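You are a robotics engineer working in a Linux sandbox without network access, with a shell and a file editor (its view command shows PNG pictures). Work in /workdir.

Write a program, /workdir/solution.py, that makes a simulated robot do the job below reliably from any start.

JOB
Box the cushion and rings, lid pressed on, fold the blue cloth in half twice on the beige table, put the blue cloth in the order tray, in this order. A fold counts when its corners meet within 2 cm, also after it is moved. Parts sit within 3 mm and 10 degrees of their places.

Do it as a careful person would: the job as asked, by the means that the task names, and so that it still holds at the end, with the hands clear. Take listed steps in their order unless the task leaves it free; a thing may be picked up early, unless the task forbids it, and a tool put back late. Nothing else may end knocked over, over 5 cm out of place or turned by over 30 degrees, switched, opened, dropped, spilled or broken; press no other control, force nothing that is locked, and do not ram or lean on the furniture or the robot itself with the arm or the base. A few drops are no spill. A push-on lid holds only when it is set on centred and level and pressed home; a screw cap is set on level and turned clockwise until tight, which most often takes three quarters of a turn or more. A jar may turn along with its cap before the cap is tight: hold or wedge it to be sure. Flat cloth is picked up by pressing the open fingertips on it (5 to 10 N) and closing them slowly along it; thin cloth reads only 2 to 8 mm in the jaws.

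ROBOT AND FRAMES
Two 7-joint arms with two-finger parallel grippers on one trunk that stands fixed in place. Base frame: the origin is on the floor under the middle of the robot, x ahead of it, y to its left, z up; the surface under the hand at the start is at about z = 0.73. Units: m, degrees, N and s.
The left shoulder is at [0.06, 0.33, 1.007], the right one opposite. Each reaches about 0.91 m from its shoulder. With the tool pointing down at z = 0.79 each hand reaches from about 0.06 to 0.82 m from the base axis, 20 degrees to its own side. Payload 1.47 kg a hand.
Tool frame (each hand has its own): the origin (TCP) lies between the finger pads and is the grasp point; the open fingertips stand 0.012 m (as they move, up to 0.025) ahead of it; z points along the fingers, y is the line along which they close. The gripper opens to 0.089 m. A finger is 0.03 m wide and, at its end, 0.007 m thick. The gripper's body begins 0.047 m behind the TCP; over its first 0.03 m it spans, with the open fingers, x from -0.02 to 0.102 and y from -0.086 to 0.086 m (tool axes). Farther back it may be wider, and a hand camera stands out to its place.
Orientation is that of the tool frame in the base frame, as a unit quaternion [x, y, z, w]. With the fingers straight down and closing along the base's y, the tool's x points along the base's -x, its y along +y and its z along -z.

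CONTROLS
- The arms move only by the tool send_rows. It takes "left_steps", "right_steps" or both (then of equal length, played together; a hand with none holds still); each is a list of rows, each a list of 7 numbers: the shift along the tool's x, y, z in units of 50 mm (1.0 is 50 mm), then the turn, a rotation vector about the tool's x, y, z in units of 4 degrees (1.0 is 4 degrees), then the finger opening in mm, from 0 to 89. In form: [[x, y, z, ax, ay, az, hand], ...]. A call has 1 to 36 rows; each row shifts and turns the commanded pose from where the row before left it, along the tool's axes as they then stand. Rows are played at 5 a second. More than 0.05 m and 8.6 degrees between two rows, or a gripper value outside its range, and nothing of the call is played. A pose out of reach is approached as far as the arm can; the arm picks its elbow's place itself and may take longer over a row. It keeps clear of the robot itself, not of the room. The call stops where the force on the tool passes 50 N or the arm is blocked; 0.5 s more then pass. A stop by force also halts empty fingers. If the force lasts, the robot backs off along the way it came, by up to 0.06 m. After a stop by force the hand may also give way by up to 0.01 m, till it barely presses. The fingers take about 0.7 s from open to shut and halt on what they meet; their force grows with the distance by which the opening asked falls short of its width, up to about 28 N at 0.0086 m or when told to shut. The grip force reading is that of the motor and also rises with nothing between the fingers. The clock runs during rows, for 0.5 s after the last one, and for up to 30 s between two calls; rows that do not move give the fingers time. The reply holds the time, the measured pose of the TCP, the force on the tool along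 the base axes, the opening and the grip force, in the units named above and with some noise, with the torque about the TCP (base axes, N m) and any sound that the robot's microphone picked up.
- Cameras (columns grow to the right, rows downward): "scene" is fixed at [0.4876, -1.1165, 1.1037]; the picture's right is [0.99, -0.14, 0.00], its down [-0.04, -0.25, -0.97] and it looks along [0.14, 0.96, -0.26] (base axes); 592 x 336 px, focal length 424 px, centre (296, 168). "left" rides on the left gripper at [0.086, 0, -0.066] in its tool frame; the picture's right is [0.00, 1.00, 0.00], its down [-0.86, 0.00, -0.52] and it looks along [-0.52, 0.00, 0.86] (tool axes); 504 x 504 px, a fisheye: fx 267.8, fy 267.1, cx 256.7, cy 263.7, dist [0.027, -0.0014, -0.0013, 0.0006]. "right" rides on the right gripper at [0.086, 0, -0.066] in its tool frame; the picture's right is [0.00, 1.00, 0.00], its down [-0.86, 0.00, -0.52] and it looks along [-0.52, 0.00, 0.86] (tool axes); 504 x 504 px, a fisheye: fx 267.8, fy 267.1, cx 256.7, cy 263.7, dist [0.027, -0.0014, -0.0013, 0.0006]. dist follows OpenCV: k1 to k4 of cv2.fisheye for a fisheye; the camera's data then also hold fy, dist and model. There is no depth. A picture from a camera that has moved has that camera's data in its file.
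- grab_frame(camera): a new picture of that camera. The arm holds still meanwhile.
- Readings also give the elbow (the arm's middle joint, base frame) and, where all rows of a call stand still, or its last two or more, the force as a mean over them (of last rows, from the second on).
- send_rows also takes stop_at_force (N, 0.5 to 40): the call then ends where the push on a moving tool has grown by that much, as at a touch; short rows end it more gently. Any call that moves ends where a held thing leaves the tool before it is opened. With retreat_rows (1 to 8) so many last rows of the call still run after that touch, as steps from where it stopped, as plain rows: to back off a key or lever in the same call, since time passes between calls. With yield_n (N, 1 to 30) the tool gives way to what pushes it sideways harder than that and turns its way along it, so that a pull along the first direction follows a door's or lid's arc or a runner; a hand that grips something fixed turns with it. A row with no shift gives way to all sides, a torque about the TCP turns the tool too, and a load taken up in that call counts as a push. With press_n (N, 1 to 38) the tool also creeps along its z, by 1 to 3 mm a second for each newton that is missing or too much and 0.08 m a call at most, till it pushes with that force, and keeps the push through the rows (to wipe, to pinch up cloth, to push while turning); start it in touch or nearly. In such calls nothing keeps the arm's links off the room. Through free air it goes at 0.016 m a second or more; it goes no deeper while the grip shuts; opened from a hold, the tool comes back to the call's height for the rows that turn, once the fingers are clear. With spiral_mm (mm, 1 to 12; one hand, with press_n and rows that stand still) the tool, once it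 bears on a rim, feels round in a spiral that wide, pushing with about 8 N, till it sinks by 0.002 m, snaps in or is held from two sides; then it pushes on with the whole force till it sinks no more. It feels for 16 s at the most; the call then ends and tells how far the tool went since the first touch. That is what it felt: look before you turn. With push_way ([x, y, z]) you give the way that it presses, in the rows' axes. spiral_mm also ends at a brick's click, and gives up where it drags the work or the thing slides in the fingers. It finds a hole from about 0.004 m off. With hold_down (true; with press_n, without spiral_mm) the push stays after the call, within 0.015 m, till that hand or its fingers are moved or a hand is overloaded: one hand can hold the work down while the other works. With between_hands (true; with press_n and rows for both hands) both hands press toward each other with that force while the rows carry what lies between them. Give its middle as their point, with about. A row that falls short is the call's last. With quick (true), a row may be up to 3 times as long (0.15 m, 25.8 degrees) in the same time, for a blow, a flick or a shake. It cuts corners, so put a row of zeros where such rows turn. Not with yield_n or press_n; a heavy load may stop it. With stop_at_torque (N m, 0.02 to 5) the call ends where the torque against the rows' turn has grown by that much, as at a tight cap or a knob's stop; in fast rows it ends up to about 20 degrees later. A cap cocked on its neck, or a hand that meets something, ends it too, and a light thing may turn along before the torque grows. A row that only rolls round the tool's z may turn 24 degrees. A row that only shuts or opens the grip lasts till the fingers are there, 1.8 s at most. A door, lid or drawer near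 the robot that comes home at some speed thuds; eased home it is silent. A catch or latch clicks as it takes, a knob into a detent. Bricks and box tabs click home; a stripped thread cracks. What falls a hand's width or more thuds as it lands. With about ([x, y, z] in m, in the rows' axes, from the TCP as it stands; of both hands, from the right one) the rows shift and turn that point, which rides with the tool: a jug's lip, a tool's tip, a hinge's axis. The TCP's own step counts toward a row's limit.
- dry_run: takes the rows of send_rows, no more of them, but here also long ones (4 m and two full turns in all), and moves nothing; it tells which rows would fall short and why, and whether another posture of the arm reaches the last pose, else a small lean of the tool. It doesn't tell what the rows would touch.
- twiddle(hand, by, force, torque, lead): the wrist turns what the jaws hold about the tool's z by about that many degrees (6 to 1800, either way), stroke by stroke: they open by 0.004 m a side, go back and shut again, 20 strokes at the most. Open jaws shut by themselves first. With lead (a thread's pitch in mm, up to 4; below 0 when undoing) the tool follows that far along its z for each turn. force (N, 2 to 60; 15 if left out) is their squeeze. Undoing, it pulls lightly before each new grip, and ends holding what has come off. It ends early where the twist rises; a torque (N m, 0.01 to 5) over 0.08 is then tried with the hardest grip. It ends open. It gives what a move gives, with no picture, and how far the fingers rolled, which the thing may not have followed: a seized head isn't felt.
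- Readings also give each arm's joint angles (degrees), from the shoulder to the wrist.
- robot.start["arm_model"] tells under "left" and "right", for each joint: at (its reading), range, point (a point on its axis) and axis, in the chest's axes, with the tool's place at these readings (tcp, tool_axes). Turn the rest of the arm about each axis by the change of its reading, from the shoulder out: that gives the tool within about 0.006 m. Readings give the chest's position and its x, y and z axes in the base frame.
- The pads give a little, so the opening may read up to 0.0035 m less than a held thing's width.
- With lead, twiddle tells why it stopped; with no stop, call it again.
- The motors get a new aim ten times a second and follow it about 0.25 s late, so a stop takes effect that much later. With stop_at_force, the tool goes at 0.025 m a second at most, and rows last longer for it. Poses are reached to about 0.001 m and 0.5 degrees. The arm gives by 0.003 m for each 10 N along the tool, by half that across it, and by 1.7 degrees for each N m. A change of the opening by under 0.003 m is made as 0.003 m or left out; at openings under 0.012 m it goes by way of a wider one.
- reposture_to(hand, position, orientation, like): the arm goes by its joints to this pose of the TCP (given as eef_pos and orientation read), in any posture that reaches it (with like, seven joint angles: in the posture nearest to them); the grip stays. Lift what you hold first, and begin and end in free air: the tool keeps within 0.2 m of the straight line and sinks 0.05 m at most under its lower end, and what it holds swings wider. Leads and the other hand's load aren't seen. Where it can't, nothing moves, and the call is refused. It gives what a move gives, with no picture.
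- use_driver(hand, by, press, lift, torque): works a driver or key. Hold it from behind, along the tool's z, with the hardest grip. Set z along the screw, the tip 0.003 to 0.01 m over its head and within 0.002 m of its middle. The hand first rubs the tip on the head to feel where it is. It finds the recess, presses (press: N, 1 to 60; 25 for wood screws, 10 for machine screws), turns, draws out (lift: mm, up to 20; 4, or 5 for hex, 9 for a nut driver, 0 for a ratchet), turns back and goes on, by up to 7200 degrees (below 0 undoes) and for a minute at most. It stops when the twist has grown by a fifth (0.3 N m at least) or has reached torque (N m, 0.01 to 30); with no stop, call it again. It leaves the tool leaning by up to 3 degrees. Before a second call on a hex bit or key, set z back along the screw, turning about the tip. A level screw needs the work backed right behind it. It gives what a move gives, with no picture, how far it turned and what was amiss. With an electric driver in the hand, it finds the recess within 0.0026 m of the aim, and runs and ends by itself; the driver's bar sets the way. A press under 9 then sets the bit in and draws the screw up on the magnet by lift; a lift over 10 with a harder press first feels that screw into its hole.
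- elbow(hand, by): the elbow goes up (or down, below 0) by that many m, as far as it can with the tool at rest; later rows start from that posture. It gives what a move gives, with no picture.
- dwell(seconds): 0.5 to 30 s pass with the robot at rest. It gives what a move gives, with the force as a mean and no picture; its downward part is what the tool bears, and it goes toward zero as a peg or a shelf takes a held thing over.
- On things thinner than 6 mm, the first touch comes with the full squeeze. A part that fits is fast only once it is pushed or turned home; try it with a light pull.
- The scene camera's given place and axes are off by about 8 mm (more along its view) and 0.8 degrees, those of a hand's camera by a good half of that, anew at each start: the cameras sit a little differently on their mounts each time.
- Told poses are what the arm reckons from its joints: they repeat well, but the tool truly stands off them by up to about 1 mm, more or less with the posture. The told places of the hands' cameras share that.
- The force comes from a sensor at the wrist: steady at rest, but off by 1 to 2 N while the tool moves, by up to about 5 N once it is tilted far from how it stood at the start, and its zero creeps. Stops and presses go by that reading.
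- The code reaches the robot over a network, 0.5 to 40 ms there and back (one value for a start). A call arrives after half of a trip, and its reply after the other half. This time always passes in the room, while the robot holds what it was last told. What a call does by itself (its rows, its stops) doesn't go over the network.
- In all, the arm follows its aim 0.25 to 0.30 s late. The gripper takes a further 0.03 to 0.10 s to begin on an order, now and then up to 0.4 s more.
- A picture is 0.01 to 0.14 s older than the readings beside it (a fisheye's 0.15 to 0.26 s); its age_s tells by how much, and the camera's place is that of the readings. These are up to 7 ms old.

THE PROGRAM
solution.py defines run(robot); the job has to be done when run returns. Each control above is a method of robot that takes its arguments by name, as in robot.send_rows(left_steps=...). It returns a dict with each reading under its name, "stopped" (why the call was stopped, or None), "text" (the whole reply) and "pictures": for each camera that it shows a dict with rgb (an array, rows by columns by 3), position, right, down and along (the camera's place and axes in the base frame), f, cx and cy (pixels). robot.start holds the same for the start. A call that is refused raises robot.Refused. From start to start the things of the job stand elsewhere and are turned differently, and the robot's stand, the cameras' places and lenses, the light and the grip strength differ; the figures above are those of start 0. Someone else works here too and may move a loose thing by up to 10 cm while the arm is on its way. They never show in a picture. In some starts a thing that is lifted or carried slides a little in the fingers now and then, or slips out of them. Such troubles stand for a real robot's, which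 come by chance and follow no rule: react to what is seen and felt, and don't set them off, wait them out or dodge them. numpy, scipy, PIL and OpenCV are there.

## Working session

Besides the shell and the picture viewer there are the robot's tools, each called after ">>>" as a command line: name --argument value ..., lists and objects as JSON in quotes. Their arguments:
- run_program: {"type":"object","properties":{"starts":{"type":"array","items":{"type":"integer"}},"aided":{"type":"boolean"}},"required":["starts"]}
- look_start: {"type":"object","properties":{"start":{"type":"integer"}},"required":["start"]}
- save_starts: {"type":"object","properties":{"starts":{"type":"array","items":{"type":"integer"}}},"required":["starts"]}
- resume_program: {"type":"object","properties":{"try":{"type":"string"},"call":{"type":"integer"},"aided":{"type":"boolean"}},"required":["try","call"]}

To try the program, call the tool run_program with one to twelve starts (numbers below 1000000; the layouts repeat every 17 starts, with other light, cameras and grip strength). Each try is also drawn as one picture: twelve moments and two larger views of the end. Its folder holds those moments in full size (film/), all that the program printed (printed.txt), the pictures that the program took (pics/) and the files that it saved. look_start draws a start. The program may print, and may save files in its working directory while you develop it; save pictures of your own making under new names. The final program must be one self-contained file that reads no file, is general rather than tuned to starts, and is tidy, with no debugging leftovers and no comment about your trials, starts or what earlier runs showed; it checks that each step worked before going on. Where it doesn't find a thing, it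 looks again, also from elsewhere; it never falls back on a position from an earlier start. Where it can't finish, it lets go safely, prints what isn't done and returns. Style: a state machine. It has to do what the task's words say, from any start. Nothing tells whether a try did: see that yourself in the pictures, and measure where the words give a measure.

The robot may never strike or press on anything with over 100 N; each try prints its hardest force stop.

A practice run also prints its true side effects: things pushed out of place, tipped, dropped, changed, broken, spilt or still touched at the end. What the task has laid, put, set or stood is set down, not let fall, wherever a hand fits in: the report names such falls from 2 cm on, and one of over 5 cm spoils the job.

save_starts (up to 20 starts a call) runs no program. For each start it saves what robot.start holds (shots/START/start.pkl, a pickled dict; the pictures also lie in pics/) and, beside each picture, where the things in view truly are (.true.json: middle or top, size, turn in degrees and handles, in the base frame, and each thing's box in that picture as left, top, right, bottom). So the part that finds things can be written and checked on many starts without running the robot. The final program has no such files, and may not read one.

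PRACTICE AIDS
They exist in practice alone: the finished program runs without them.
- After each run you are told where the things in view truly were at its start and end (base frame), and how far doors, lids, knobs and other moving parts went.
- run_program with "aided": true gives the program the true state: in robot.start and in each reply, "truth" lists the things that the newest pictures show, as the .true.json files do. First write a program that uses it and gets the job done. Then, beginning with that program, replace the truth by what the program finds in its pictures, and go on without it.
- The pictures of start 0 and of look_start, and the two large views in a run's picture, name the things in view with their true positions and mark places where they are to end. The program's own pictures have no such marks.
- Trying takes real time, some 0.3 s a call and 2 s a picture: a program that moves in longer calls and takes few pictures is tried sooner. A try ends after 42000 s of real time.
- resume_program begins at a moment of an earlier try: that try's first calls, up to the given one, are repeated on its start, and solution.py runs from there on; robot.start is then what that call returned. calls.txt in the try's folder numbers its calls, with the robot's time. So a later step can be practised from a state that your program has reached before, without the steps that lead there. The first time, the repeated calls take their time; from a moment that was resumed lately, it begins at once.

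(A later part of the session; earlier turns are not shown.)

```bash
cd /workdir && cat dev/clothvis.py dev/dbg.py dev/e7.py dev/e8.py
```

```text
def tones(rgb, white):
    """Log brightness, green over red and blue over green, against the table's colour."""
    level = np.log(cv2.GaussianBlur(rgb.astype(np.float32), (0, 0), 0.8) + 4)
    green = level[..., 1] - level[..., 0] - white[0]
    blue = level[..., 2] - level[..., 1] - white[1]
    return level.mean(-1), green.astype(np.float32), blue.astype(np.float32)


def table_white(view):
    """The table's colour, from the brighter half of what lies under the camera."""
    pixels = Grid(view.p, 0.2, 0.004).warp(view, view.rgb, TABLE_Z).reshape(-1, 3).astype(float)
    pixels = pixels[(pixels.sum(1) > np.percentile(pixels.sum(1), 50)) & (pixels.max(1) < 250)]
    level = np.log(pixels + 4)
    return np.median(level[:, 1] - level[:, 0]), np.median(level[:, 2] - level[:, 1])


TABLE_Z = 0.73
CLOTH_SIDE = 0.30


class Outline:
    """The cloth as seen from above."""

    def __init__(self, grid, mask):
        self.grid, self.mask = grid, mask
        contour = max(cv2.findContours(mask.astype(np.uint8), cv2.RETR_EXTERNAL, cv2.CHAIN_APPROX_NONE)[0], key=len)
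        self.rim = grid.to_xy(contour[:, 0])
        self.vertices = grid.to_xy(cv2.approxPolyDP(contour, 0.004 / grid.cell, True)[:, 0])
        self.inside = grid.to_xy(np.argwhere(mask)[::3, ::-1])
        self.centre = self.inside.mean(0)
        self.cover = mask.sum() * grid.cell ** 2 / CLOTH_SIDE ** 2

    @classmethod
    def find(cls, view, white, around, z=TABLE_Z + 0.002):
        grid = Grid(around, 0.4, 0.001)
        level, green, blue = (grid.warp(view, tone, z) for tone in tones(view.rgb, white))
        mask = (blue > 0.21) & (green > 0.06) & (level > 2.3)
        mask = ndimage.binary_opening(mask, iterations=2)
        labels, count = ndimage.label(mask)
        if count == 0:
            return None
        mask = ndimage.binary_fill_holes(labels == 1 + np.argmax(np.bincount(labels.ravel())[1:]))
        return cls(grid, mask) if mask.sum() * grid.cell ** 2 > 0.003 else None

    def inward(self, point, radius=0.045):
        near = self.inside[np.linalg.norm(self.inside - point, axis=1) < radius]
        return unit((near.mean(0) if len(near) else self.centre) - point)

    def ends(self):
        """The two points of the rim that lie farthest apart."""
        gaps = np.linalg.norm(self.vertices[:, None] - self.vertices[None], axis=2)
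        first, second = np.unravel_index(np.argmax(gaps), gaps.shape)
        return self.vertices[first], self.vertices[second]

    def tips(self):
        """Convex vertices as (score, point); long straight legs at a right angle score best."""
        found = []
        for before, point, after in zip(np.roll(self.vertices, 1, 0), self.vertices, np.roll(self.vertices, -1, 0)):
            a, b = before - point, after - point
            if (unit(a) + unit(b)) @ self.inward(point, 0.02) < 0:
                continue
            angle = np.degrees(np.arccos(np.clip(unit(a) @ unit(b), -1, 1)))
            legs = min(np.linalg.norm(a), 0.06) + min(np.linalg.norm(b), 0.06)
            found.append((legs + 0.5 * np.linalg.norm(point - self.centre) - 0.002 * max(0, angle - 92)
                          - 0.0005 * max(0, 75 - angle), point))
        return sorted(found, key=lambda tip: -tip[0])

    def square(self):
        """The corners of the spread cloth that explains most of this rim, and its support."""
        best = (-1.0, None)
        for a, b in zip(self.vertices, np.roll(self.vertices, -1, 0)):
            if np.linalg.norm(b - a) < 0.08:
                continue
            along = unit(b - a)
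            near = self.rim[(np.abs((self.rim - a) @ [-along[1], along[0]]) < 0.005)
                            & (np.abs((self.rim - (a + b) / 2) @ along) < 0.45 * np.linalg.norm(b - a))]
            a = near.mean(0)
            along = np.linalg.svd(near - a, full_matrices=False)[2][0]
            across = np.array([-along[1], along[0]])
            across *= np.sign(across @ (self.centre - a))
            u, v = (self.rim - a) @ along, (self.rim - a) @ across
            for start in np.arange(u.max() - CLOTH_SIDE - 0.05, u.min() + 0.05, 0.003):
                depth = np.minimum(np.minimum(u - start, start + CLOTH_SIDE - u), np.minimum(v, CLOTH_SIDE - v))
                support = (np.exp(-(depth / 0.007) ** 2).sum() - 0.5 * (depth < -0.015).sum()) * self.grid.cell
                if support > best[0]:
                    best = (support, np.array([a + (start + s * CLOTH_SIDE) * along + t * CLOTH_SIDE * across
                                               for s, t in ((0, 0), (1, 0), (1, 1), (0, 1))]))
        return best

    def span(self, a, b, band=0.012):
        """The first and last rim point on the side from a to b, and the share of it that the rim follows."""
        along = unit(b - a)
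        u, v = (self.rim - a) @ along, (self.rim - a) @ [-along[1], along[0]]
        on = (np.abs(v) < band) & (u > -0.02) & (u < np.linalg.norm(b - a) + 0.02)
        if not on.any():
            return a, a, 0.0
        points, u, v = self.rim[on], u[on], np.abs(v[on])
        share = len(np.unique(np.round(u / 0.005))) * 0.005 / np.linalg.norm(b - a)
        return points[np.argmin(u + v)], points[np.argmax(u - v)], share
import pickle, time
def thing(r,name): return [t for t in r['truth'] if t['name']==name]
def cloth(r):
    t=thing(r,'blue cloth') if 'truth' in r else None
    return t[0] if t else None
def dproject(c,P):
    M=np.stack([c['right'],c['down'],c['along']]); X=(np.asarray(P)-c['position'])@M.T
    r=np.hypot(X[...,0],X[...,1])+1e-12; th=np.arctan2(r,X[...,2]); k=c['dist']; t2=th*th
    s=th*(1+t2*(k[0]+t2*(k[1]+t2*(k[2]+t2*k[3]))))/r
    return np.stack([c['cx']+c['f']*s*X[...,0],c['cy']+c['fy']*s*X[...,1]],-1)
def dortho(c,cen,half=0.24,res=0.001,z=0.732):
    n=int(2*half/res); a=(np.arange(n)-n/2)*res
    P=np.stack(np.broadcast_arrays(cen[0]+a[:,None],cen[1]+a[None,:],z),-1)
    uv=dproject(c,P).astype(np.float32)
    return cv2.remap(c['rgb'],uv[...,0],uv[...,1],cv2.INTER_LINEAR)
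NS=[0]; T0=time.time()
def show(b,h,tag=''):
    r=b.reading
    print(tag,h,'t',r['time'],'real',round(time.time()-T0),r[h+'_eef_pos'],'F',r[h+'_contact_force'],'w',r[h+'_grip_width'],r[h+'_grasp_force'],[v for k,v in r.items() if 'reach' in k] or '')
def top(b,h,cen,tag='',z=1.03):
    b.move(h,Pose([cen[0]-0.06,cen[1],z],180),rest=2); pic=b.picture(h); c=cloth(b.frame)
    im=dortho(pic,cen)[...,::-1].copy()
    if c:
        for i,q in enumerate(c['own_corners']):
            u=(int((q[1]-cen[1])*1000+240),int((q[0]-cen[0])*1000+240)); cv2.circle(im,u,2,(0,0,255),-1); cv2.putText(im,str(i),(u[0]+4,u[1]),0,0.5,(0,255,255),1)
        C=np.array(c['own_corners'])
        print(tag,'t',b.reading['time'],c['own_corners'],c['lies_open'],c['top_z'],np.linalg.norm(C-np.roll(C,1,0),axis=1).round(3))
    cv2.putText(im,tag,(5,15),0,0.6,(0,255,255),1)
    cv2.imwrite(f'top{NS[0]:02d}.png',im); NS[0]+=1
    return c
def pinch(b,G,open_mm=40,z=0.73,f=7,n=6):
    b.follow({h:[b.pose(h).at_height(max(0.85,b.pose(h).p[2])),Pose(at(g,0.85),y),Pose(at(g,z+0.031),y)] for h,(g,y) in G.items()},jaw=open_mm)
    if b.short or b.stopped: print('approach',b.reading['text'])
    for h in G:
        b.set_jaws([h],open_mm,4,press_n=f)
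        b.set_jaws([h],0,n,press_n=f); show(b,h,'closed')
PARK={'left':Pose([0.35,0.5,1.0],180),'right':Pose([0.35,-0.4,1.0],180)}
def reach_lean(hand,xy,z):
    out=np.asarray(xy)[:2]-SHOULDER[hand]; r=np.linalg.norm(out)
    for a in np.radians(np.arange(0,61,2.0)):
        if np.hypot(r-0.076*np.cos(a)-0.25*np.sin(a),z+0.25*np.cos(a)-0.076*np.sin(a)-1.007)<0.615: break
    return a*np.cross(-UP,at(unit(out),0))
def Y(h,g,a): return nearest_angle(a,mid_yaw(h,g),180)
class X:
    def __init__(s,robot):
        s.b=Rig(robot); s.robot=robot
        T=robot.start if thing(robot.start,'order tray') and thing(robot.start,'grey work board') else robot.grab_frame(camera='scene')
        tray=thing(T,'order tray')[0]; board=thing(T,'grey work board')[0]
        s.x0=thing(T,'beige table')[0]['top'][0]-0.395
        a=np.radians(tray['yaw']); s.ymax=tray.get('top',tray.get('centre'))[1]-0.1175*(abs(np.cos(a))+abs(np.sin(a)))
        s.ymin=board['centre'][1]+0.13
        s.yc=(s.ymin+s.ymax)/2; s.cen=np.array([s.x0+0.2,s.yc]); print('zone',s.x0,s.ymin,s.ymax)
        s.white=None; s.tail=None
    def look(s,tag):
        b=s.b
        b.follow({'left':[b.pose('left').at_height(max(0.86,b.pose('left').p[2])),Pose([0.3,0.55,1.0],200)],'right':[b.pose('right').at_height(max(0.86,b.pose('right').p[2])),Pose([s.cen[0]-0.02,s.yc-0.07,1.02],180)]},rest=2)
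        pic=b.picture('right'); v=View(pic)
        if s.white is None: s.white=table_white(v)
        o=Outline.find(v,s.white,s.cen); s.o=o; s.v=v
        im=dortho(pic,s.cen)[...,::-1].copy(); s.im=im
        c=cloth(b.frame); s.c=c
        if c:
            C=np.array(c['own_corners'])
            for i,q in enumerate(C): s.mark(q,(0,0,255),str(i))
            print(tag,'t',b.reading['time'],round(time.time()-T0),c['own_corners'],c['lies_open'],c['top_z'],np.linalg.norm(C-np.roll(C,1,0),axis=1).round(3),'cover',round(o.cover,2))
        cv2.putText(im,tag,(5,15),0,0.6,(0,255,255),1); NS[0]+=1; s.save()
        return o
    def px(s,q): return (int((q[1]-s.cen[1])*1000+240),int((q[0]-s.cen[0])*1000+240))
    def mark(s,q,col,t=''):
        u=s.px(q); cv2.circle(s.im,u,2,col,-1); cv2.putText(s.im,t,(u[0]+4,u[1]),0,0.5,(0,255,255),1)
    def save(s): cv2.imwrite(f'top{NS[0]:02d}.png',s.im)
    def pinch(s,G,open_mm=40,f=6,n=3):
        b=s.b
        for h,(g,y) in G.items():
            d=direction(y+90)*open_mm/2000; cv2.line(s.im,s.px(g-d),s.px(g+d),(0,255,0),1); s.mark(g,(0,255,0),h[0])
        s.save()
        paths={h:[b.pose(h).at_height(max(0.85,b.pose(h).p[2])),Pose(at(g,0.85),y),Pose(at(g,0.80),y)] for h,(g,y) in G.items()}
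        if 'right' not in G: paths['right']=[PARK['right']]*3
        if not b.follow(paths,jaw=open_mm): print('approach',b.reading['text'][-400:])
        b.follow({h:[Pose(at(g,0.759),y)] for h,(g,y) in G.items()},step=0.012,stop_at_force=6)
        b.set_jaws(G,open_mm,2,press_n=f)
        b.set_jaws(G,0,n,press_n=f)
        for h in G: show(b,h,'closed')
    def slope(s,P,H,zlow,run):
        zt=0.755+H
        L=[P(0.07,zt-0.025),P(run-0.015,zlow),P(run,zlow)]
        if not s.b.follow({h:[q[h] for q in L] for h in L[0]},step=0.028): print('slope',s.b.reading['text'][-400:])
    def hang(s,tip):
        b=s.b; d=s.o.inward(tip); g=tip+0.025*d
        s.pinch({'left':(g,Y('left',g,heading(d)))})
        z=np.array([max(s.x0+0.06,0.30),s.yc+0.10]); a=z+0.46*direction(-32); e=unit(z-a); y=b.pose('left').yaw
        def P(d,zz): return {'left':Pose(at(a+d*e,zz),y,reach_lean('left',a+d*e,zz))}
        if not b.move('left',b.pose('left').at_height(0.9),P(0.15,1.17)['left'],P(0,1.165)['left'],rest=3): print('hang',b.reading['text'][-400:])
        print('hang',cloth(s.robot.grab_frame(camera='scene'))['own_corners'])
        s.slope(P,0.385,0.765,0.46)
        b.set_jaws(['left'],30,1); s.tail=a; s.head=z
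    def lay(s,G,H,yc):
        b=s.b; s.pinch(G); gl,gr=G['left'][0],G['right'][0]; s.tail=None
        w=np.linalg.norm(gl-gr)/2+0.002
        rot=nearest_angle(90-heading(gl-gr),0); yl=b.pose('left').yaw+rot; yr=b.pose('right').yaw+rot
        run=H+0.08; xs=max(s.x0+0.05,0.30)+run
        def Q(h,xy,z,y): return Pose(at(xy,z),y,reach_lean(h,xy,z))
        def P(d,z): return {'left':Q('left',[xs-d,yc+w],z,yl),'right':Q('right',[xs-d,yc-w],z,yr)}
        L=[{h:b.pose(h).at_height(0.85) for h in PARK}]
        for k in np.linspace(0,1,5)[1:]:
            m=(gl+gr)/2*(1-k)+k*np.array([xs-0.08,yc]); e=direction(heading(gl-gr)+k*rot)*w; z=0.85+k*(0.80+H-0.85)
            L.append({'left':Q('left',m+e,z,yl-(1-k)*rot),'right':Q('right',m-e,z,yr-(1-k)*rot)})
        L.append(P(0,0.77+H))
        if not b.follow({h:[q[h] for q in L] for h in PARK},rest=3): print('lift',b.reading['text'][-400:])
        print('hang',cloth(s.robot.grab_frame(camera='scene'))['own_corners'],b.force('left'),b.force('right'),b.width('left'),b.width('right'))
        s.slope(P,H,0.762,run)
        b.set_jaws(PARK,30,1)
    def step(s,k):
        o=s.look(f'step{k}')
        sup,Q=o.square()
        if Q is not None:
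            cv2.polylines(s.im,[np.array([s.px(q) for q in Q])],True,(255,255,255),1); s.save()
            spans=[o.span(Q[i],Q[(i+1)%4]) for i in range(4)]
            print('support',round(sup,2),[round(float(x[2]),2) for x in spans])
        if o.cover>0.93 and sup>0.9: return True
        if o.cover>0.48 and sup>0.4:
            a,c,_=max(spans,key=lambda x:min(x[2],1)+0.15*abs(unit(x[0]-x[1])[1])+0.3*(x[0]+x[1])[0]*(-1 if o.cover>0.8 else 0))
            if a[1]<c[1]: a,c=c,a
            G={}
            for h,t in (('left',a),('right',c)):
                d=o.inward(t); g=t+0.025*d; G[h]=(g,Y(h,g,heading(d)))
            s.lay(G,0.275,s.yc); return
        a,c=o.ends()
        if np.linalg.norm(a-c)>0.35 and k>0:
            if a[1]<c[1]: a,c=c,a
            d=o.inward(a); g=a+0.025*d; G={'left':(g,Y('left',g,heading(d)))}
            ring=o.rim[np.abs(np.linalg.norm(o.rim-c,axis=1)-0.09)<0.002]
            e=ring[np.argmax(np.linalg.norm(ring-a,axis=1))]
            d=o.inward(e,0.03); g=e+0.018*d; G['right']=(g,Y('right',g,heading(d)))
            s.lay(G,0.23,min(s.yc,s.ymax-0.21)); return
        if s.tail is not None: s.hang(o.rim[np.argmax(np.linalg.norm(o.rim-s.head,axis=1))])
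        else: s.hang(min(o.vertices,key=lambda v:np.linalg.norm(v-SHOULDER['left'])))
def run(robot):
    import sys; sys.stdout=open('log.txt','w',1)
    x=X(robot)
    for k in range(4):
        if x.step(k): break
    else: x.look('end')
def run(robot):
    x=X(robot); b=x.b
    for k,(inset,op,f,n,ang) in enumerate([(0.028,40,7,8,0),(0.028,40,7,3,0),(0.028,30,7,6,0),(0.022,24,7,5,0),(0.025,30,7,6,90),(0.028,40,4,8,0)]):
        if k==0: x.look('s'); c=x.c
        else: c=cloth(robot.grab_frame(camera='scene'))
        C=np.array(c['own_corners'])[:,:2]
        d=unit(unit(C[2]-C[3])+unit(C[0]-C[3])); g=C[3]+inset*d
        y=Y('right',g,heading(d)+ang)
        b.move('right',b.pose('right').at_height(0.80),Pose(at(g,0.80),y),jaw=op)
        b.move('right',Pose(at(g,0.759),y),step=0.012,stop_at_force=6)
        b.set_jaws(['right'],op,3,press_n=f); show(b,'right','press'); t=b.reading['time']
        b.set_jaws(['right'],0,n,press_n=f); show(b,'right',f'closed {inset,op,f,n,ang}')
        p=b.pose('right')
        b.move('right',p.shifted([*(0.0*d),0.04]),step=0.01,rest=2); show(b,'right','lift')
        cv2.imwrite(f'p{k}.png',b.picture('right')['rgb'][150:450,107:407,::-1]); print((np.array(cloth(b.frame)['own_corners'][3])-b.pose('right').p).round(3))
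        b.move('right',p.shifted([*(-0.006*d),0.003]),step=0.01); b.set_jaws(['right'],op,2); b.move('right',b.pose('right').at_height(0.8))
```

>>> run_program --starts '[0,3,6,8,10,11,12,13,15]' --aided true

```text
start 0: the program ran to its end; ended at 176 s after 122 calls; force stops 0; side effects: none; picture: runs/021_start0/film.png
truly, at the start (base frame, m): ring box middle [0.346, -0.172, 0.746], turned 132.0 degrees; ring cushion middle [0.556, -0.238, 0.742], turned -166.0 degrees; copper ring middle [0.394, -0.297, 0.75], turned -97.0 degrees; copper ring middle [0.593, -0.387, 0.741], turned 5.0 degrees; copper ring middle [0.251, -0.288, 0.741], turned -143.0 degrees; ring box lid middle [0.422, -0.386, 0.754], turned 14.0 degrees; blue cloth middle [0.414, 0.066, 0.751], its own corners [[0.482, 0.007, 0.731], [0.414, 0.086, 0.731], [0.319, 0.152, 0.731], [0.475, 0.034, 0.736]], 18% lying open; beige table top [0.596, 0.052, 0.73], turned 90.0 degrees; order tray top [0.431, 0.35, 0.734], turned -103.0 degrees; grey work board middle [0.366, -0.298, 0.737], turned -90.0 degrees; order tray middle [0.431, 0.35, 0.744], turned -103.0 degrees
truly, at the end (base frame, m): ring box middle [0.523, -0.479, 0.738], turned -177.0 degrees; ring cushion middle [0.523, -0.479, 0.746], turned -177.0 degrees; copper ring middle [0.496, -0.48, 0.758], turned -177.0 degrees; copper ring middle [0.55, -0.478, 0.758], turned 3.0 degrees; copper ring middle [0.523, -0.479, 0.758], turned -178.0 degrees; ring box lid middle [0.523, -0.479, 0.762], turned 3.0 degrees; blue cloth middle [0.414, 0.066, 0.751], its own corners [[0.482, 0.007, 0.731], [0.414, 0.086, 0.731], [0.319, 0.152, 0.731], [0.475, 0.034, 0.736]], 18% lying open; beige table top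 [0.596, 0.052, 0.73], turned 90.0 degrees; order tray top [0.431, 0.35, 0.734], turned -103.0 degrees; order tray middle [0.431, 0.35, 0.744], turned -103.0 degrees; grey work board middle [0.366, -0.298, 0.737], turned -90.0 degrees

start 3: the program ran to its end; ended at 310 s after 260 calls; force stops 0; side effects: none; picture: runs/021_start3/film.png
truly, at the start (base frame, m): ring box middle [0.292, -0.216, 0.747], turned 126.0 degrees; ring cushion middle [0.439, -0.122, 0.751], turned -162.0 degrees; copper ring middle [0.392, -0.191, 0.75], turned 118.0 degrees; copper ring middle [0.266, -0.353, 0.741], turned -18.0 degrees; copper ring middle [0.324, -0.357, 0.741], turned 132.0 degrees; ring box lid middle [0.292, -0.05, 0.754], turned -125.0 degrees; blue cloth middle [0.431, 0.129, 0.746], its own corners [[0.494, 0.043, 0.731], [0.43, 0.132, 0.731], [0.338, 0.237, 0.731], [0.498, 0.132, 0.731]], 28% lying open; beige table top [0.596, 0.152, 0.73], turned 90.0 degrees; order tray top [0.382, 0.446, 0.734], turned -100.0 degrees; grey work board middle [0.377, -0.156, 0.737], turned -75.0 degrees
truly, at the end (base frame, m): ring box middle [0.453, -0.334, 0.738], turned 178.0 degrees; ring cushion middle [0.454, -0.334, 0.746], turned 178.0 degrees; copper ring middle [0.396, -0.246, 0.743], turned 123.0 degrees; copper ring middle [0.453, -0.334, 0.758], turned -3.0 degrees; copper ring middle [0.427, -0.333, 0.758], turned 179.0 degrees; ring box lid middle [0.292, -0.05, 0.754], turned -125.0 degrees; blue cloth middle [0.431, 0.129, 0.746], its own corners [[0.494, 0.043, 0.731], [0.43, 0.132, 0.731], [0.338, 0.237, 0.731], [0.498, 0.132, 0.731]], 28% lying open; beige table top [0.596, 0.152, 0.73], turned 90.0 degrees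; order tray top [0.382, 0.446, 0.734], turned -100.0 degrees; order tray middle [0.382, 0.446, 0.744], turned -100.0 degrees; grey work board middle [0.377, -0.156, 0.737], turned -75.0 degrees

start 6: the program ran to its end; ended at 183 s after 122 calls; force stops 0; side effects: none; picture: runs/021_start6/film.png
truly, at the start (base frame, m): ring box middle [0.279, -0.35, 0.746], turned -136.0 degrees; ring cushion middle [0.51, -0.155, 0.747], turned 5.0 degrees; copper ring middle [0.422, -0.285, 0.75], turned 96.0 degrees; copper ring middle [0.625, -0.27, 0.741], turned 15.0 degrees; copper ring middle [0.642, -0.191, 0.741], turned 125.0 degrees; ring box lid middle [0.486, -0.357, 0.752], turned 169.0 degrees; blue cloth middle [0.421, 0.054, 0.745], its own corners [[0.494, -0.011, 0.731], [0.436, 0.083, 0.731], [0.286, 0.116, 0.739], [0.498, 0.039, 0.731]], 27% lying open; beige table top [0.646, 0.102, 0.73], turned 90.0 degrees; order tray top [0.442, 0.418, 0.734], turned -122.0 degrees; grey work board middle [0.379, -0.242, 0.737], turned -85.0 degrees
truly, at the end (base frame, m): ring box middle [0.629, -0.385, 0.738], turned 177.0 degrees; ring cushion middle [0.629, -0.384, 0.746], turned -3.0 degrees; copper ring middle [0.603, -0.383, 0.758], turned -3.0 degrees; copper ring middle [0.63, -0.385, 0.758], turned -3.0 degrees; copper ring middle [0.657, -0.386, 0.758], turned 177.0 degrees; ring box lid middle [0.629, -0.385, 0.762], turned 177.0 degrees; blue cloth middle [0.421, 0.054, 0.745], its own corners [[0.494, -0.011, 0.731], [0.436, 0.083, 0.731], [0.286, 0.116, 0.739], [0.498, 0.039, 0.731]], 27% lying open; beige table top [0.646, 0.102, 0.73], turned 90.0 degrees; order tray top [0.442, 0.418, 0.734], turned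 -122.0 degrees; order tray middle [0.442, 0.418, 0.744], turned -122.0 degrees; grey work board middle [0.379, -0.242, 0.737], turned -85.0 degrees

start 8: the program ran to its end; ended at 198 s after 131 calls; force stops 0; side effects: none; picture: runs/021_start8/film.png
truly, at the start (base frame, m): ring box middle [0.622, -0.084, 0.744], turned 16.0 degrees; ring cushion middle [0.443, -0.346, 0.742], turned 151.0 degrees; copper ring middle [0.515, -0.189, 0.75], turned 81.0 degrees; copper ring middle [0.401, -0.079, 0.75], turned -85.0 degrees; copper ring middle [0.511, -0.086, 0.75], turned 179.0 degrees; ring box lid middle [0.64, -0.166, 0.751], turned 18.0 degrees; blue cloth middle [0.474, 0.145, 0.747], its own corners [[0.54, 0.068, 0.732], [0.479, 0.16, 0.731], [0.395, 0.243, 0.731], [0.532, 0.136, 0.731]], 26% lying open; beige table top [0.696, 0.152, 0.73], turned 90.0 degrees; order tray top [0.529, 0.445, 0.734], turned -113.0 degrees; grey work board middle [0.503, -0.155, 0.737], turned -86.0 degrees; order tray middle [0.529, 0.445, 0.744], turned -113.0 degrees
truly, at the end (base frame, m): ring box middle [0.598, -0.339, 0.738], turned 0.0 degrees; ring cushion middle [0.598, -0.34, 0.746], turned -180.0 degrees; copper ring middle [0.571, -0.339, 0.758], turned 0.0 degrees; copper ring middle [0.625, -0.34, 0.758], turned 179.0 degrees; copper ring middle [0.598, -0.34, 0.758], turned 179.0 degrees; ring box lid middle [0.598, -0.339, 0.762], turned 0.0 degrees; blue cloth middle [0.474, 0.145, 0.747], its own corners [[0.54, 0.068, 0.732], [0.479, 0.16, 0.731], [0.395, 0.243, 0.731], [0.532, 0.136, 0.731]], 26% lying open; beige table top [0.696, 0.152, 0.73], turned 90.0 degrees; order tray top [0.529, 0.445, 0.734],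 turned -113.0 degrees; order tray middle [0.529, 0.445, 0.744], turned -113.0 degrees; grey work board middle [0.503, -0.155, 0.737], turned -86.0 degrees

start 10: the program ran to its end; ended at 173 s after 121 calls; force stops 0; side effects: none; picture: runs/021_start10/film.png
truly, at the start (base frame, m): ring box middle [0.318, -0.051, 0.744], turned 85.0 degrees; ring cushion middle [0.414, -0.12, 0.751], turned 57.0 degrees; copper ring middle [0.338, -0.242, 0.75], turned -15.0 degrees; copper ring middle [0.256, -0.358, 0.741], turned 74.0 degrees; copper ring middle [0.516, -0.136, 0.741], turned 127.0 degrees; ring box lid middle [0.455, -0.275, 0.754], turned 4.0 degrees; blue cloth middle [0.398, 0.106, 0.747], its own corners [[0.469, 0.035, 0.731], [0.389, 0.109, 0.731], [0.284, 0.161, 0.731], [0.457, 0.086, 0.732]], 24% lying open; beige table top [0.596, 0.152, 0.73], turned 90.0 degrees; order tray top [0.383, 0.49, 0.734], turned -94.0 degrees; grey work board middle [0.361, -0.2, 0.737], turned -93.0 degrees; order tray middle [0.383, 0.49, 0.744], turned -94.0 degrees
truly, at the end (base frame, m): ring box middle [0.579, -0.346, 0.738], turned 2.0 degrees; ring cushion middle [0.579, -0.346, 0.746], turned 2.0 degrees; copper ring middle [0.578, -0.346, 0.758], turned 2.0 degrees; copper ring middle [0.605, -0.345, 0.758], turned 2.0 degrees; copper ring middle [0.552, -0.346, 0.758], turned -178.0 degrees; ring box lid middle [0.579, -0.346, 0.762], turned 2.0 degrees; blue cloth middle [0.398, 0.106, 0.747], its own corners [[0.469, 0.035, 0.731], [0.389, 0.109, 0.731], [0.284, 0.161, 0.731], [0.457, 0.086, 0.732]], 24% lying open; beige table top [0.596, 0.152, 0.73], turned 90.0 degrees; order tray top [0.383, 0.49, 0.734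], turned -94.0 degrees; grey work board middle [0.361, -0.2, 0.737], turned -93.0 degrees; order tray middle [0.383, 0.49, 0.744], turned -94.0 degrees

start 11: the program ran to its end; ended at 245 s after 156 calls; force stops 1, the hardest at 163 N; side effects: none; picture: runs/021_start11/film.png
truly, at the start (base frame, m): ring box middle [0.493, 0.01, 0.738], turned 90.0 degrees; ring cushion middle [0.314, -0.353, 0.748], turned -90.0 degrees; copper ring middle [0.429, -0.248, 0.75], turned -112.0 degrees; copper ring middle [0.591, -0.12, 0.741], turned 145.0 degrees; copper ring middle [0.471, -0.173, 0.75], turned 156.0 degrees; ring box lid middle [0.306, -0.172, 0.752], turned 80.0 degrees; blue cloth middle [0.404, 0.126, 0.746], its own corners [[0.448, 0.034, 0.731], [0.415, 0.13, 0.731], [0.313, 0.252, 0.731], [0.457, 0.09, 0.731]], 27% lying open; beige table top [0.646, 0.102, 0.73], turned 90.0 degrees; order tray top [0.433, 0.381, 0.734], turned -98.0 degrees; order tray middle [0.433, 0.381, 0.744], turned -98.0 degrees; grey work board middle [0.419, -0.211, 0.737], turned -87.0 degrees
truly, at the end (base frame, m): ring box middle [0.574, -0.39, 0.738], turned 0.0 degrees; ring cushion middle [0.314, -0.353, 0.748], turned -88.0 degrees; copper ring middle [0.43, -0.248, 0.75], turned -112.0 degrees; copper ring middle [0.591, -0.12, 0.741], turned 145.0 degrees; copper ring middle [0.472, -0.173, 0.75], turned 156.0 degrees; ring box lid middle [0.306, -0.172, 0.752], turned 80.0 degrees; blue cloth middle [0.404, 0.126, 0.746], its own corners [[0.448, 0.034, 0.731], [0.415, 0.13, 0.731], [0.313, 0.252, 0.731], [0.457, 0.09, 0.731]], 27% lying open; beige table top [0.646, 0.102, 0.73], turned 90.0 degrees; order tray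 top [0.433, 0.381, 0.734], turned -98.0 degrees; order tray middle [0.433, 0.381, 0.744], turned -98.0 degrees; grey work board middle [0.42, -0.211, 0.737], turned -87.0 degrees

start 12: the program ran to its end; ended at 232 s after 153 calls; force stops 0; side effects: none; picture: runs/021_start12/film.png
truly, at the start (base frame, m): ring box middle [0.282, -0.201, 0.744], turned 179.0 degrees; ring cushion middle [0.475, -0.249, 0.75], turned -68.0 degrees; copper ring middle [0.342, -0.323, 0.75], turned -178.0 degrees; copper ring middle [0.523, -0.325, 0.741], turned 141.0 degrees; copper ring middle [0.348, -0.51, 0.741], turned -36.0 degrees; ring box lid middle [0.534, -0.466, 0.745], turned 21.0 degrees; blue cloth middle [0.409, 0.02, 0.748], its own corners [[0.445, -0.073, 0.731], [0.412, 0.028, 0.731], [0.361, 0.14, 0.731], [0.505, 0.013, 0.731]], 27% lying open; beige table top [0.596, 0.002, 0.73], turned 90.0 degrees; order tray top [0.418, 0.262, 0.734], turned -116.0 degrees; grey work board middle [0.362, -0.336, 0.737], turned -93.0 degrees; order tray middle [0.418, 0.262, 0.744], turned -116.0 degrees
truly, at the end (base frame, m): ring box middle [0.637, -0.341, 0.738], turned -179.0 degrees; ring cushion middle [0.637, -0.341, 0.746], turned 1.0 degrees; copper ring middle [0.61, -0.341, 0.758], turned -179.0 degrees; copper ring middle [0.636, -0.341, 0.758], turned -179.0 degrees; copper ring middle [0.664, -0.341, 0.758], turned 1.0 degrees; ring box lid middle [0.637, -0.341, 0.762], turned 1.0 degrees; blue cloth middle [0.409, 0.02, 0.748], its own corners [[0.445, -0.073, 0.731], [0.412, 0.028, 0.731], [0.361, 0.14, 0.731], [0.505, 0.013, 0.731]], 27% lying open; beige table top [0.596, 0.002, 0.73], turned 90.0 degrees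; order tray top [0.418, 0.262, 0.734], turned -116.0 degrees; grey work board middle [0.362, -0.336, 0.737], turned -93.0 degrees; order tray middle [0.418, 0.262, 0.744], turned -116.0 degrees

start 13: the program ran to its end; ended at 433 s after 292 calls; force stops 0; side effects: ring box on the floor; gift ring0 on the floor; gift ring1 on the floor; gift ring2 on the floor; ring lid on the floor; picture: runs/021_start13/film.png
truly, at the start (base frame, m): ring box middle [0.554, -0.224, 0.738], turned 30.0 degrees; ring cushion middle [0.348, 0.099, 0.742], turned -22.0 degrees; copper ring middle [0.335, -0.171, 0.75], turned -167.0 degrees; copper ring middle [0.355, -0.265, 0.75], turned 149.0 degrees; copper ring middle [0.434, -0.266, 0.75], turned -52.0 degrees; ring box lid middle [0.266, -0.253, 0.753], turned -94.0 degrees; blue cloth middle [0.4, 0.226, 0.745], its own corners [[0.44, 0.129, 0.731], [0.41, 0.233, 0.731], [0.346, 0.345, 0.731], [0.478, 0.197, 0.731]], 29% lying open; beige table top [0.596, 0.202, 0.73], turned 90.0 degrees; order tray top [0.414, 0.532, 0.734], turned -112.0 degrees; grey work board middle [0.356, -0.163, 0.737], turned -89.0 degrees
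truly, at the end (base frame, m): ring box middle [0.646, -0.427, 0.008], turned 37.0 degrees; ring cushion middle [0.646, -0.427, 0.016], turned 37.0 degrees; copper ring middle [0.576, -0.622, 0.004], turned 1.0 degrees; copper ring middle [0.687, -0.744, 0.004], turned 23.0 degrees; copper ring middle [0.531, -0.369, 0.004], turned 114.0 degrees; ring box lid middle [0.555, -0.773, 0.015], turned 165.0 degrees; blue cloth middle [0.399, 0.226, 0.744], its own corners [[0.44, 0.124, 0.732], [0.41, 0.233, 0.731], [0.346, 0.345, 0.731], [0.479, 0.197, 0.731]], 29% lying open; beige table top [0.596, 0.202, 0.73], turned 90.0 degrees; order tray top [0.414, 0.532, 0.734], turned -112.0 degrees; grey work board middle [0.356, -0.163, 0.737], turned -89.0 degrees; order tray middle [0.414, 0.532, 0.744], turned -112.0 degrees

start 15: the program ran to its end; ended at 553 s after 358 calls; force stops 0; side effects: none; picture: runs/021_start15/film.png
truly, at the start (base frame, m): ring box middle [0.54, -0.356, 0.738], turned -178.0 degrees; ring cushion middle [0.288, -0.325, 0.746], turned -102.0 degrees; copper ring middle [0.413, -0.207, 0.75], turned 57.0 degrees; copper ring middle [0.578, -0.075, 0.741], turned 122.0 degrees; copper ring middle [0.365, -0.051, 0.741], turned -95.0 degrees; ring box lid middle [0.528, -0.251, 0.753], turned 39.0 degrees; blue cloth middle [0.393, 0.121, 0.748], its own corners [[0.435, 0.026, 0.731], [0.397, 0.132, 0.731], [0.299, 0.236, 0.731], [0.427, 0.113, 0.731]], 25% lying open; beige table top [0.646, 0.152, 0.73], turned 90.0 degrees; order tray top [0.435, 0.5, 0.734], turned -90.0 degrees; grey work board middle [0.416, -0.198, 0.737], turned -90.0 degrees; order tray middle [0.435, 0.5, 0.744], turned -90.0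 degrees
truly, at the end (base frame, m): ring box middle [0.671, -0.288, 0.738], turned -180.0 degrees; ring cushion middle [0.671, -0.287, 0.752], turned -180.0 degrees; copper ring middle [0.413, -0.207, 0.75], turned 58.0 degrees; copper ring middle [0.578, -0.075, 0.741], turned 122.0 degrees; copper ring middle [0.365, -0.049, 0.741], turned -96.0 degrees; ring box lid middle [0.528, -0.251, 0.753], turned 39.0 degrees; blue cloth middle [0.393, 0.121, 0.748], its own corners [[0.435, 0.026, 0.731], [0.397, 0.132, 0.731], [0.299, 0.236, 0.731], [0.427, 0.113, 0.731]], 25% lying open; beige table top [0.646, 0.152, 0.73], turned 90.0 degrees; order tray top [0.435, 0.5, 0.734], turned -90.0 degrees; grey work board middle [0.416, -0.198, 0.737], turned -90.0 degrees; order tray middle [0.435, 0.5, 0.744], turned -90.0 degrees
```

```bash
cd /workdir && for s in 0 3 6 8 10 11 12 13 15; do echo "== $s $(grep END runs/021_start$s/log.txt | cut -c1-12)"; grep -E "TROUBLE|send" runs/021_start$s/log.txt | cut -c1-150 | uniq -c | head -8; done; cat runs/021_start*/log.txt | grep sink | awk '{print $4}' | sort -n | tr '\n' ' '
```

```text
== 0 END size up 
      1  170.7 send {'heard': 'snap'} 
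== 3 END ring [('
      1   81.8 send {'stopped in row 8 (right hand)': 'the held thing left the tool; the commanded pose is now the measured one'} stopped in row 8 (right hand
      1 TROUBLE stopped in row 8 (right hand): the held thing left the tool; the commanded pose is now the measured one
      5 TROUBLE the ring was not found
== 6 END size up 
      1  177.2 send {'heard': 'snap'} 
== 8 END size up 
      1  192.4 send {'heard': 'snap'} 
== 10 END size up 
      1  168.0 send {'heard': 'snap'} 
== 11 END cushion 
      1 TROUBLE the cushion does not go in
      1  138.3 send {'stopped in row 1 (right hand)': 'the force on the tool passed its limit at 163 N (the readings are from after the stop); the commanded p
      1 TROUBLE the cushion is not between the fingers
      4 TROUBLE the cushion was not found
== 12 END size up 
      1 TROUBLE the box is no longer in its place
      1  226.6 send {'heard': 'snap'} 
== 13 END press [(
      1   54.8 send {'stopped in row 11 (right hand)': 'the held thing left the tool; the commanded pose is now the measured one'} stopped in row 11 (right ha
      1 TROUBLE stopped in row 11 (right hand): the held thing left the tool; the commanded pose is now the measured one
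      1 TROUBLE the ring was not found
      1 TROUBLE the lid does not go in
      1  337.2 send {'stopped in row 2 (right hand)': 'the held thing left the tool; the commanded pose is now the measured one'} stopped in row 2 (right hand
      1  354.0 send {'stopped in row 2 (right hand)': 'the held thing left the tool; the commanded pose is now the measured one'} stopped in row 2 (right hand
      1  370.4 send {'stopped in row 2 (right hand)': 'the held thing left the tool; the commanded pose is now the measured one'} stopped in row 2 (right hand
      1 TROUBLE the lid did not snap home
== 15 END ring [('
      6 TROUBLE the ring does not go in
-1.8 -1.2 -0.8 -0.6 -0.3 -0.3 -0.2 -0.2 -0.2 -0.2 -0.0 0.0 0.2 0.2 0.2 0.5 0.5 0.5 0.7 0.8 0.8 0.9 0.9 1.0 1.1 1.1 1.1 1.3 1.4 1.5 1.8 5.1 6.9 7.9 8.3 8.4 8.5 8.5 8.7 9.1 9.1 9.1 9.2 9.2 9.2 9.2 9.3 9.3 9.4 9.5 9.5 9.5 9.5 9.6 9.6 9.6 9.6 9.7 9.7 9.8 9.8 9.8 9.9 9.9 10.0 10.4 10.7 10.8 11.0 11.1 11.3 11.5 11.5 11.6 11.6 11.6 11.7 11.7 11.7 11.7 11.8 11.8 11.8 11.8 11.9 11.9 12.0 12.0 12.0 12.0 12.0 12.1 12.1 12.1 12.1 12.1 12.1 12.2 12.2 12.2 12.3 12.3 12.3 12.4 12.4 12.4 12.4 12.5 12.5 12.5 12.5 12.5 12.7 12.7 12.8 13.0 13.0 13.1 13.4 13.4 13.5 13.5 13.6 13.6 14.1 14.3 14.6 
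```

```bash
cd /workdir; echo == 11; awk '$1>=44 && $1<=145 || /TROUBLE/' runs/021_start11/log.txt | cut -c1-175 | head -36; echo == 15; awk '$1>=44 && $1<=85' runs/021_start15/log.txt | cut -c1-175 | head -14
```

```text
== 11
  45.0 calibrate [ -2.1   0.7 -13.1] [-0.25  0.72 -0.12]
  50.7 measure cushion [ 0.3156 -0.3533  0.748 ] yaw 89.8 tilt 18.9 sup 0.95 err [ 1.6 -0.3 -0. ] -0.2 truetilt 18
  56.7 shut w 0.0395 F 23.3
  60.5 find_box box [ 0.5705 -0.3916  0.7379] yaw 0.4 tilt 0.0 sup 0.00 err [-0.5 -0.6 -0.1] 0.4 truetilt 0
  60.5 see_held cushion [ 0.4867 -0.394   0.811 ] yaw 1.3 tilt 4.0 sup 0.50 err [-2.3 -5.  -3. ] 0.3 truetilt 19 inhand [-2.3  2.4 29.6] was [-0.2  0.  26.8]
  65.2 sink short 12.3 off [ 1.2 -0.1] stop True
  71.5 enter_by_corner stop True F [0.  0.1 0.6]
  72.7 sink short 11.8 off [6.7 5.7] stop True
  75.9 find_box box [ 0.5722 -0.3916  0.7378] yaw 0.4 tilt 0.2 sup 0.00 err [ 0.2 -0.6 -0.2] 0.4 truetilt 0
  75.9 see_held cushion [ 0.4945 -0.394   0.8102] yaw 1.1 tilt 3.2 sup 0.51 err [-0.5 -4.  -1.8] 0.1 truetilt 16 inhand [-0.9  2.  29.2] was [-0.2  0.  26.8]
  80.5 sink short 13.0 off [ 0.5 -0.1] stop True
  87.0 enter_by_corner stop True F [0.1 0.3 0.7]
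  88.1 sink short 12.7 off [5.8 5.6] stop True
  91.2 find_box box [ 0.5726 -0.3913  0.7379] yaw 0.3 tilt 0.2 sup 0.00 err [-0.4 -1.3 -0.1] 0.3 truetilt 0
  91.2 see_held cushion [ 0.4964 -0.3934  0.8105] yaw 1.3 tilt 2.1 sup 0.54 err [-0.6 -4.4 -1.5] 0.3 truetilt 16 inhand [-1.   1.8 29. ] was [-0.2  0.  26.8]
  95.8 sink short 13.4 off [0.7 0.2] stop True
 102.0 enter_by_corner stop False F [-0.4  0.1  3.3]
 102.9 sink short 13.6 off [5.4 5.2] stop True
 106.1 find_box box [ 0.5729 -0.391   0.738 ] yaw 0.4 tilt 0.2 sup 0.00 err [-0.1 -1.   0. ] 0.4 truetilt 0
 106.1 see_held cushion [ 0.497  -0.3934  0.8107] yaw 1.3 tilt 1.9 sup 0.53 err [-1.  -4.4 -1.3] 0.3 truetilt 16 inhand [-0.5  1.7 28.7] was [-0.2  0.  26.8]
 110.6 sink short 13.6 off [ 0.9 -0.1] stop True
 115.8 enter_by_corner stop True F [0.  0.3 0.1]
 116.6 sink short 13.5 off [4.8 9.1] stop True
TROUBLE the cushion does not go in
 132.8 measure cushion [ 0.3147 -0.3537  0.7479] yaw 91.6 tilt 19.9 sup 1.00 err [ 0.7  0.3 -0.1] 0.6 truetilt 19
 138.3 send {'stopped in row 1 (right hand)': 'the force on the tool passed its limit at 163 N (the readings are from after the stop); the commanded pose is now the measured o
 138.3 shut w 0.0239 F 24.0
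TROUBLE the cushion is not between the fingers
TROUBLE the cushion was not found
TROUBLE the cushion was not found
TROUBLE the cushion was not found
TROUBLE the cushion was not found
== 15
  44.6 measure cushion [ 0.2876 -0.3252  0.7467] yaw 77.7 tilt 15.1 sup 0.96 err [-0.4 -0.2  0.7] -0.3 truetilt 14
  50.0 shut w 0.0384 F 28.5
  53.4 find_box box [ 0.6551 -0.2935  0.7377] yaw 0.1 tilt 0.0 sup 0.00 err [-0.9  0.5 -0.3] 0.1 truetilt 0
  53.4 see_held cushion [ 0.5757 -0.2873  0.8107] yaw -0.4 tilt 1.0 sup 0.55 err [-2.3  2.7 -1.3] -0.4 truetilt 14 inhand [-1.4 -1.2 29.6] was [-0.4  0.  27.5]
  57.9 sink short 13.5 off [-0.2 -0.2] stop True
  63.9 enter_by_corner stop False F [-0.1  0.5 -0.1]
  65.4 sink short 6.9 off [5.1 5.4] stop True
  72.9 measure cushion [ 0.6623 -0.2925  0.7514] yaw 0.2 tilt 20.6 sup 0.94 err [-0.7 -0.5 -0.6] 0.2 truetilt 20
  72.9 find_box box [ 0.6623 -0.2954  0.7439] yaw 0.2 tilt 20.6 sup 0.00 err [ 0.3 -2.4  5.9] 0.2 truetilt 0
  72.9 empty_pockets [-0.0263, 0.0, 0.0263]
  75.1 measure ring [ 0.4123 -0.2066  0.7489] yaw -123.2 tilt 0.7 sup 1.00 err [-0.7  0.4 -1.1] -0.2 truetilt 0
  81.0 shut w 0.008 F 27.6
  83.9 find_box box [ 0.6621 -0.2951  0.7441] yaw 0.3 tilt 20.8 sup 0.00 err [ 0.1 -2.1  6.1] 0.3 truetilt 0
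  83.9 see_held ring [ 0.5869 -0.2943  0.8132] yaw 0.4 tilt 0.3 sup 0.91 err [-1.1  0.7  0.2] -0.6 truetilt 2 inhand [-0.5 -0.5 27. ] was [ 0.3  0.  27.1]
```

```bash
cd /workdir && grep -v "empty_pockets\|shut\|see_held" runs/021_start13/log.txt | cut -c1-135 | head -75
```

```text
STATE survey
   9.2 free_place (np.float64(0.05636488268416781), array([ 0.5932, -0.3065]))
   9.2 free_place (np.float64(0.06), array([ 0.6189, -0.3017]))
STATE set box
  11.8 measure box [ 0.5577 -0.2226  0.7393] yaw 30.0 tilt 0.7 sup 1.00 err [3.7 1.4 1.3] 0.0 truetilt 0
STATE calibrate
  41.9 calibrate [-1.9  3.3  3.3] [0.36 0.34 0.08]
STATE cushion
  46.0 measure cushion [0.3477 0.1    0.7424] yaw 157.7 tilt 1.0 sup 1.00 err [-0.3  1.   0.4] -0.3 truetilt 0
  54.8 send {'stopped in row 11 (right hand)': 'the held thing left the tool; the commanded pose is now the measured one'} stopped in r
TROUBLE stopped in row 11 (right hand): the held thing left the tool; the commanded pose is now the measured one
STATE cushion
  58.6 measure cushion [ 0.4856 -0.181   0.748 ] yaw 171.4 tilt 7.7 sup 0.97 err [ 0.6 -0.   1. ] 0.4 truetilt 7
  66.8 find_box box [ 0.6167 -0.3004  0.7376] yaw 0.0 tilt 0.2 sup 0.00 err [ 0.7  0.6 -0.4] 0.0 truetilt 0
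  71.5 sink short 12.0 off [ 0.4 -0. ] stop True
  77.8 enter_by_corner stop False F [ 0.   0.2 -0.4]
  79.6 sink short 1.5 off [4.9 4.7] stop True
STATE ring
  86.1 find_box box [ 0.623  -0.2957  0.7383] yaw 0.0 tilt 0.3 sup 0.00 err [1.  0.3 0.3] 0.0 truetilt 0
  88.1 measure ring [ 0.4341 -0.2662  0.7501] yaw -52.2 tilt 2.0 sup 1.00 err [ 0.1 -0.2  0.1] -0.2 truetilt 0
  97.5 find_box box [ 0.623  -0.2956  0.7385] yaw -0.0 tilt 0.4 sup 0.00 err [1.  0.4 0.5] -0.0 truetilt 0
 103.3 sink short -0.2 off [0.9 0.1] stop True
STATE ring
 109.4 find_box box [ 0.6249 -0.2956  0.7386] yaw 0.1 tilt 0.5 sup 0.00 err [0.9 0.4 0.6] 0.1 truetilt 0
 111.8 measure None
 113.4 measure ring [ 0.336  -0.171   0.7489] yaw 13.9 tilt 1.5 sup 1.00 err [ 1.   0.  -1.1] 0.9 truetilt 0
 121.6 find_box box [ 0.6247 -0.2957  0.7385] yaw 0.1 tilt 0.5 sup 0.00 err [0.7 0.3 0.5] 0.1 truetilt 0
 126.2 sink short 10.0 off [-0.3  0.5] stop True
 132.1 enter_by_corner stop False F [-0.1  0.  -0.4]
 134.0 sink short -0.2 off [0.3 5.1] stop True
STATE ring
 140.1 find_box box [ 0.6257 -0.2907  0.7383] yaw -0.1 tilt 0.5 sup 0.00 err [0.7 0.3 0.3] -0.1 truetilt 0
 144.9 measure None
 150.4 measure None
 154.8 measure None
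 162.1 measure None
 168.5 measure None
TROUBLE the ring was not found
STATE ring
 172.8 find_box box [ 0.6254 -0.2907  0.7388] yaw -0.1 tilt 0.3 sup 0.00 err [0.4 0.3 0.8] -0.1 truetilt 0
 175.1 measure None
 179.8 measure None
 185.4 measure ring [ 0.355  -0.2644  0.7495] yaw -30.9 tilt 0.2 sup 0.92 err [ 0.   0.6 -0.5] 0.1 truetilt 0
 194.0 find_box box [ 0.6256 -0.2906  0.7387] yaw -0.1 tilt 0.4 sup 0.00 err [0.6 0.4 0.7] -0.1 truetilt 0
 199.8 sink short -0.2 off [0.9 0.3] stop True
STATE ring
 206.1 find_box box [ 0.6264 -0.2906  0.7388] yaw -0.1 tilt 0.6 sup 0.00 err [1.4 0.4 0.8] -0.1 truetilt 0
STATE lid
 209.6 measure lid [ 0.2667 -0.2531  0.7534] yaw 86.1 tilt 11.3 sup 1.00 err [ 0.7 -0.1  0.4] 0.1 truetilt 12
 218.9 find_box box [ 0.626  -0.2901  0.7393] yaw -0.1 tilt 0.8 sup 0.00 err [1.  0.9 1.3] -0.1 truetilt 0
 223.3 sink short 12.8 off [ 0.3 -0.4] stop True
 230.1 enter_by_corner stop True F [-0.3 -0.3 -0.1]
 231.2 sink short 13.4 off [-1.9  6.3] stop True
 234.3 find_box box [ 0.6206 -0.2965  0.7386] yaw -0.7 tilt 0.4 sup 0.00 err [-0.4  0.5  0.6] 0.3 truetilt 0
 238.5 sink short 14.6 off [-0.5  0.1] stop True
 242.1 enter_by_corner stop True F [-0.2 -0.3 -0.1]
 244.0 sink short 11.6 off [ 9.4 11.3] stop True
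 247.1 find_box box [ 0.6203 -0.2968  0.7388] yaw -0.7 tilt 0.5 sup 0.00 err [-0.7  0.2  0.8] 0.3 truetilt 0
 251.6 sink short 14.1 off [0.3 0.3] stop True
 259.7 enter_by_corner stop False F [ 0.2  0.  -0.3]
 260.8 sink short 8.5 off [-5.1 -4.9] stop True
 265.1 measure cushion [ 0.616  -0.3043  0.7477] yaw -0.2 tilt 2.8 sup 0.81 err [-0.   0.7  1.7] -0.2 truetilt 0
 265.1 find_box box [ 0.6158 -0.304   0.7397] yaw -0.2 tilt 2.8 sup 0.00 err [-0.2  1.   1.7] -0.2 truetilt 0
 269.5 sink short 13.1 off [0.2 0.6] stop True
 276.5 enter_by_corner stop True F [-0.7  0.1  0.2]
 277.6 sink short 14.3 off [-2.8  4.2] stop True
TROUBLE the lid does not go in
STATE lid
 293.6 measure lid [ 0.2664 -0.2544  0.7535] yaw 85.9 tilt 11.1 sup 1.00 err [ 0.4 -0.4  0.5] -0.1 truetilt 12
 303.0 find_box box [ 0.6112 -0.31    0.739 ] yaw -0.4 tilt 2.2 sup 0.00 err [-0.8  1.   1. ] 0.6 truetilt 0
 307.4 sink short 13.0 off [0.3 0.6] stop True
 315.6 enter_by_corner stop False F [-0.3 -0.1  0.6]
 316.7 sink short 7.9 off [-4.6 -4.9] stop True
STATE press
 323.4 measure lid [ 0.6107 -0.3145  0.7689] yaw -0.1 tilt 10.0 sup 0.80 err [0.7 0.5 1.9] -0.1 truetilt 17
```

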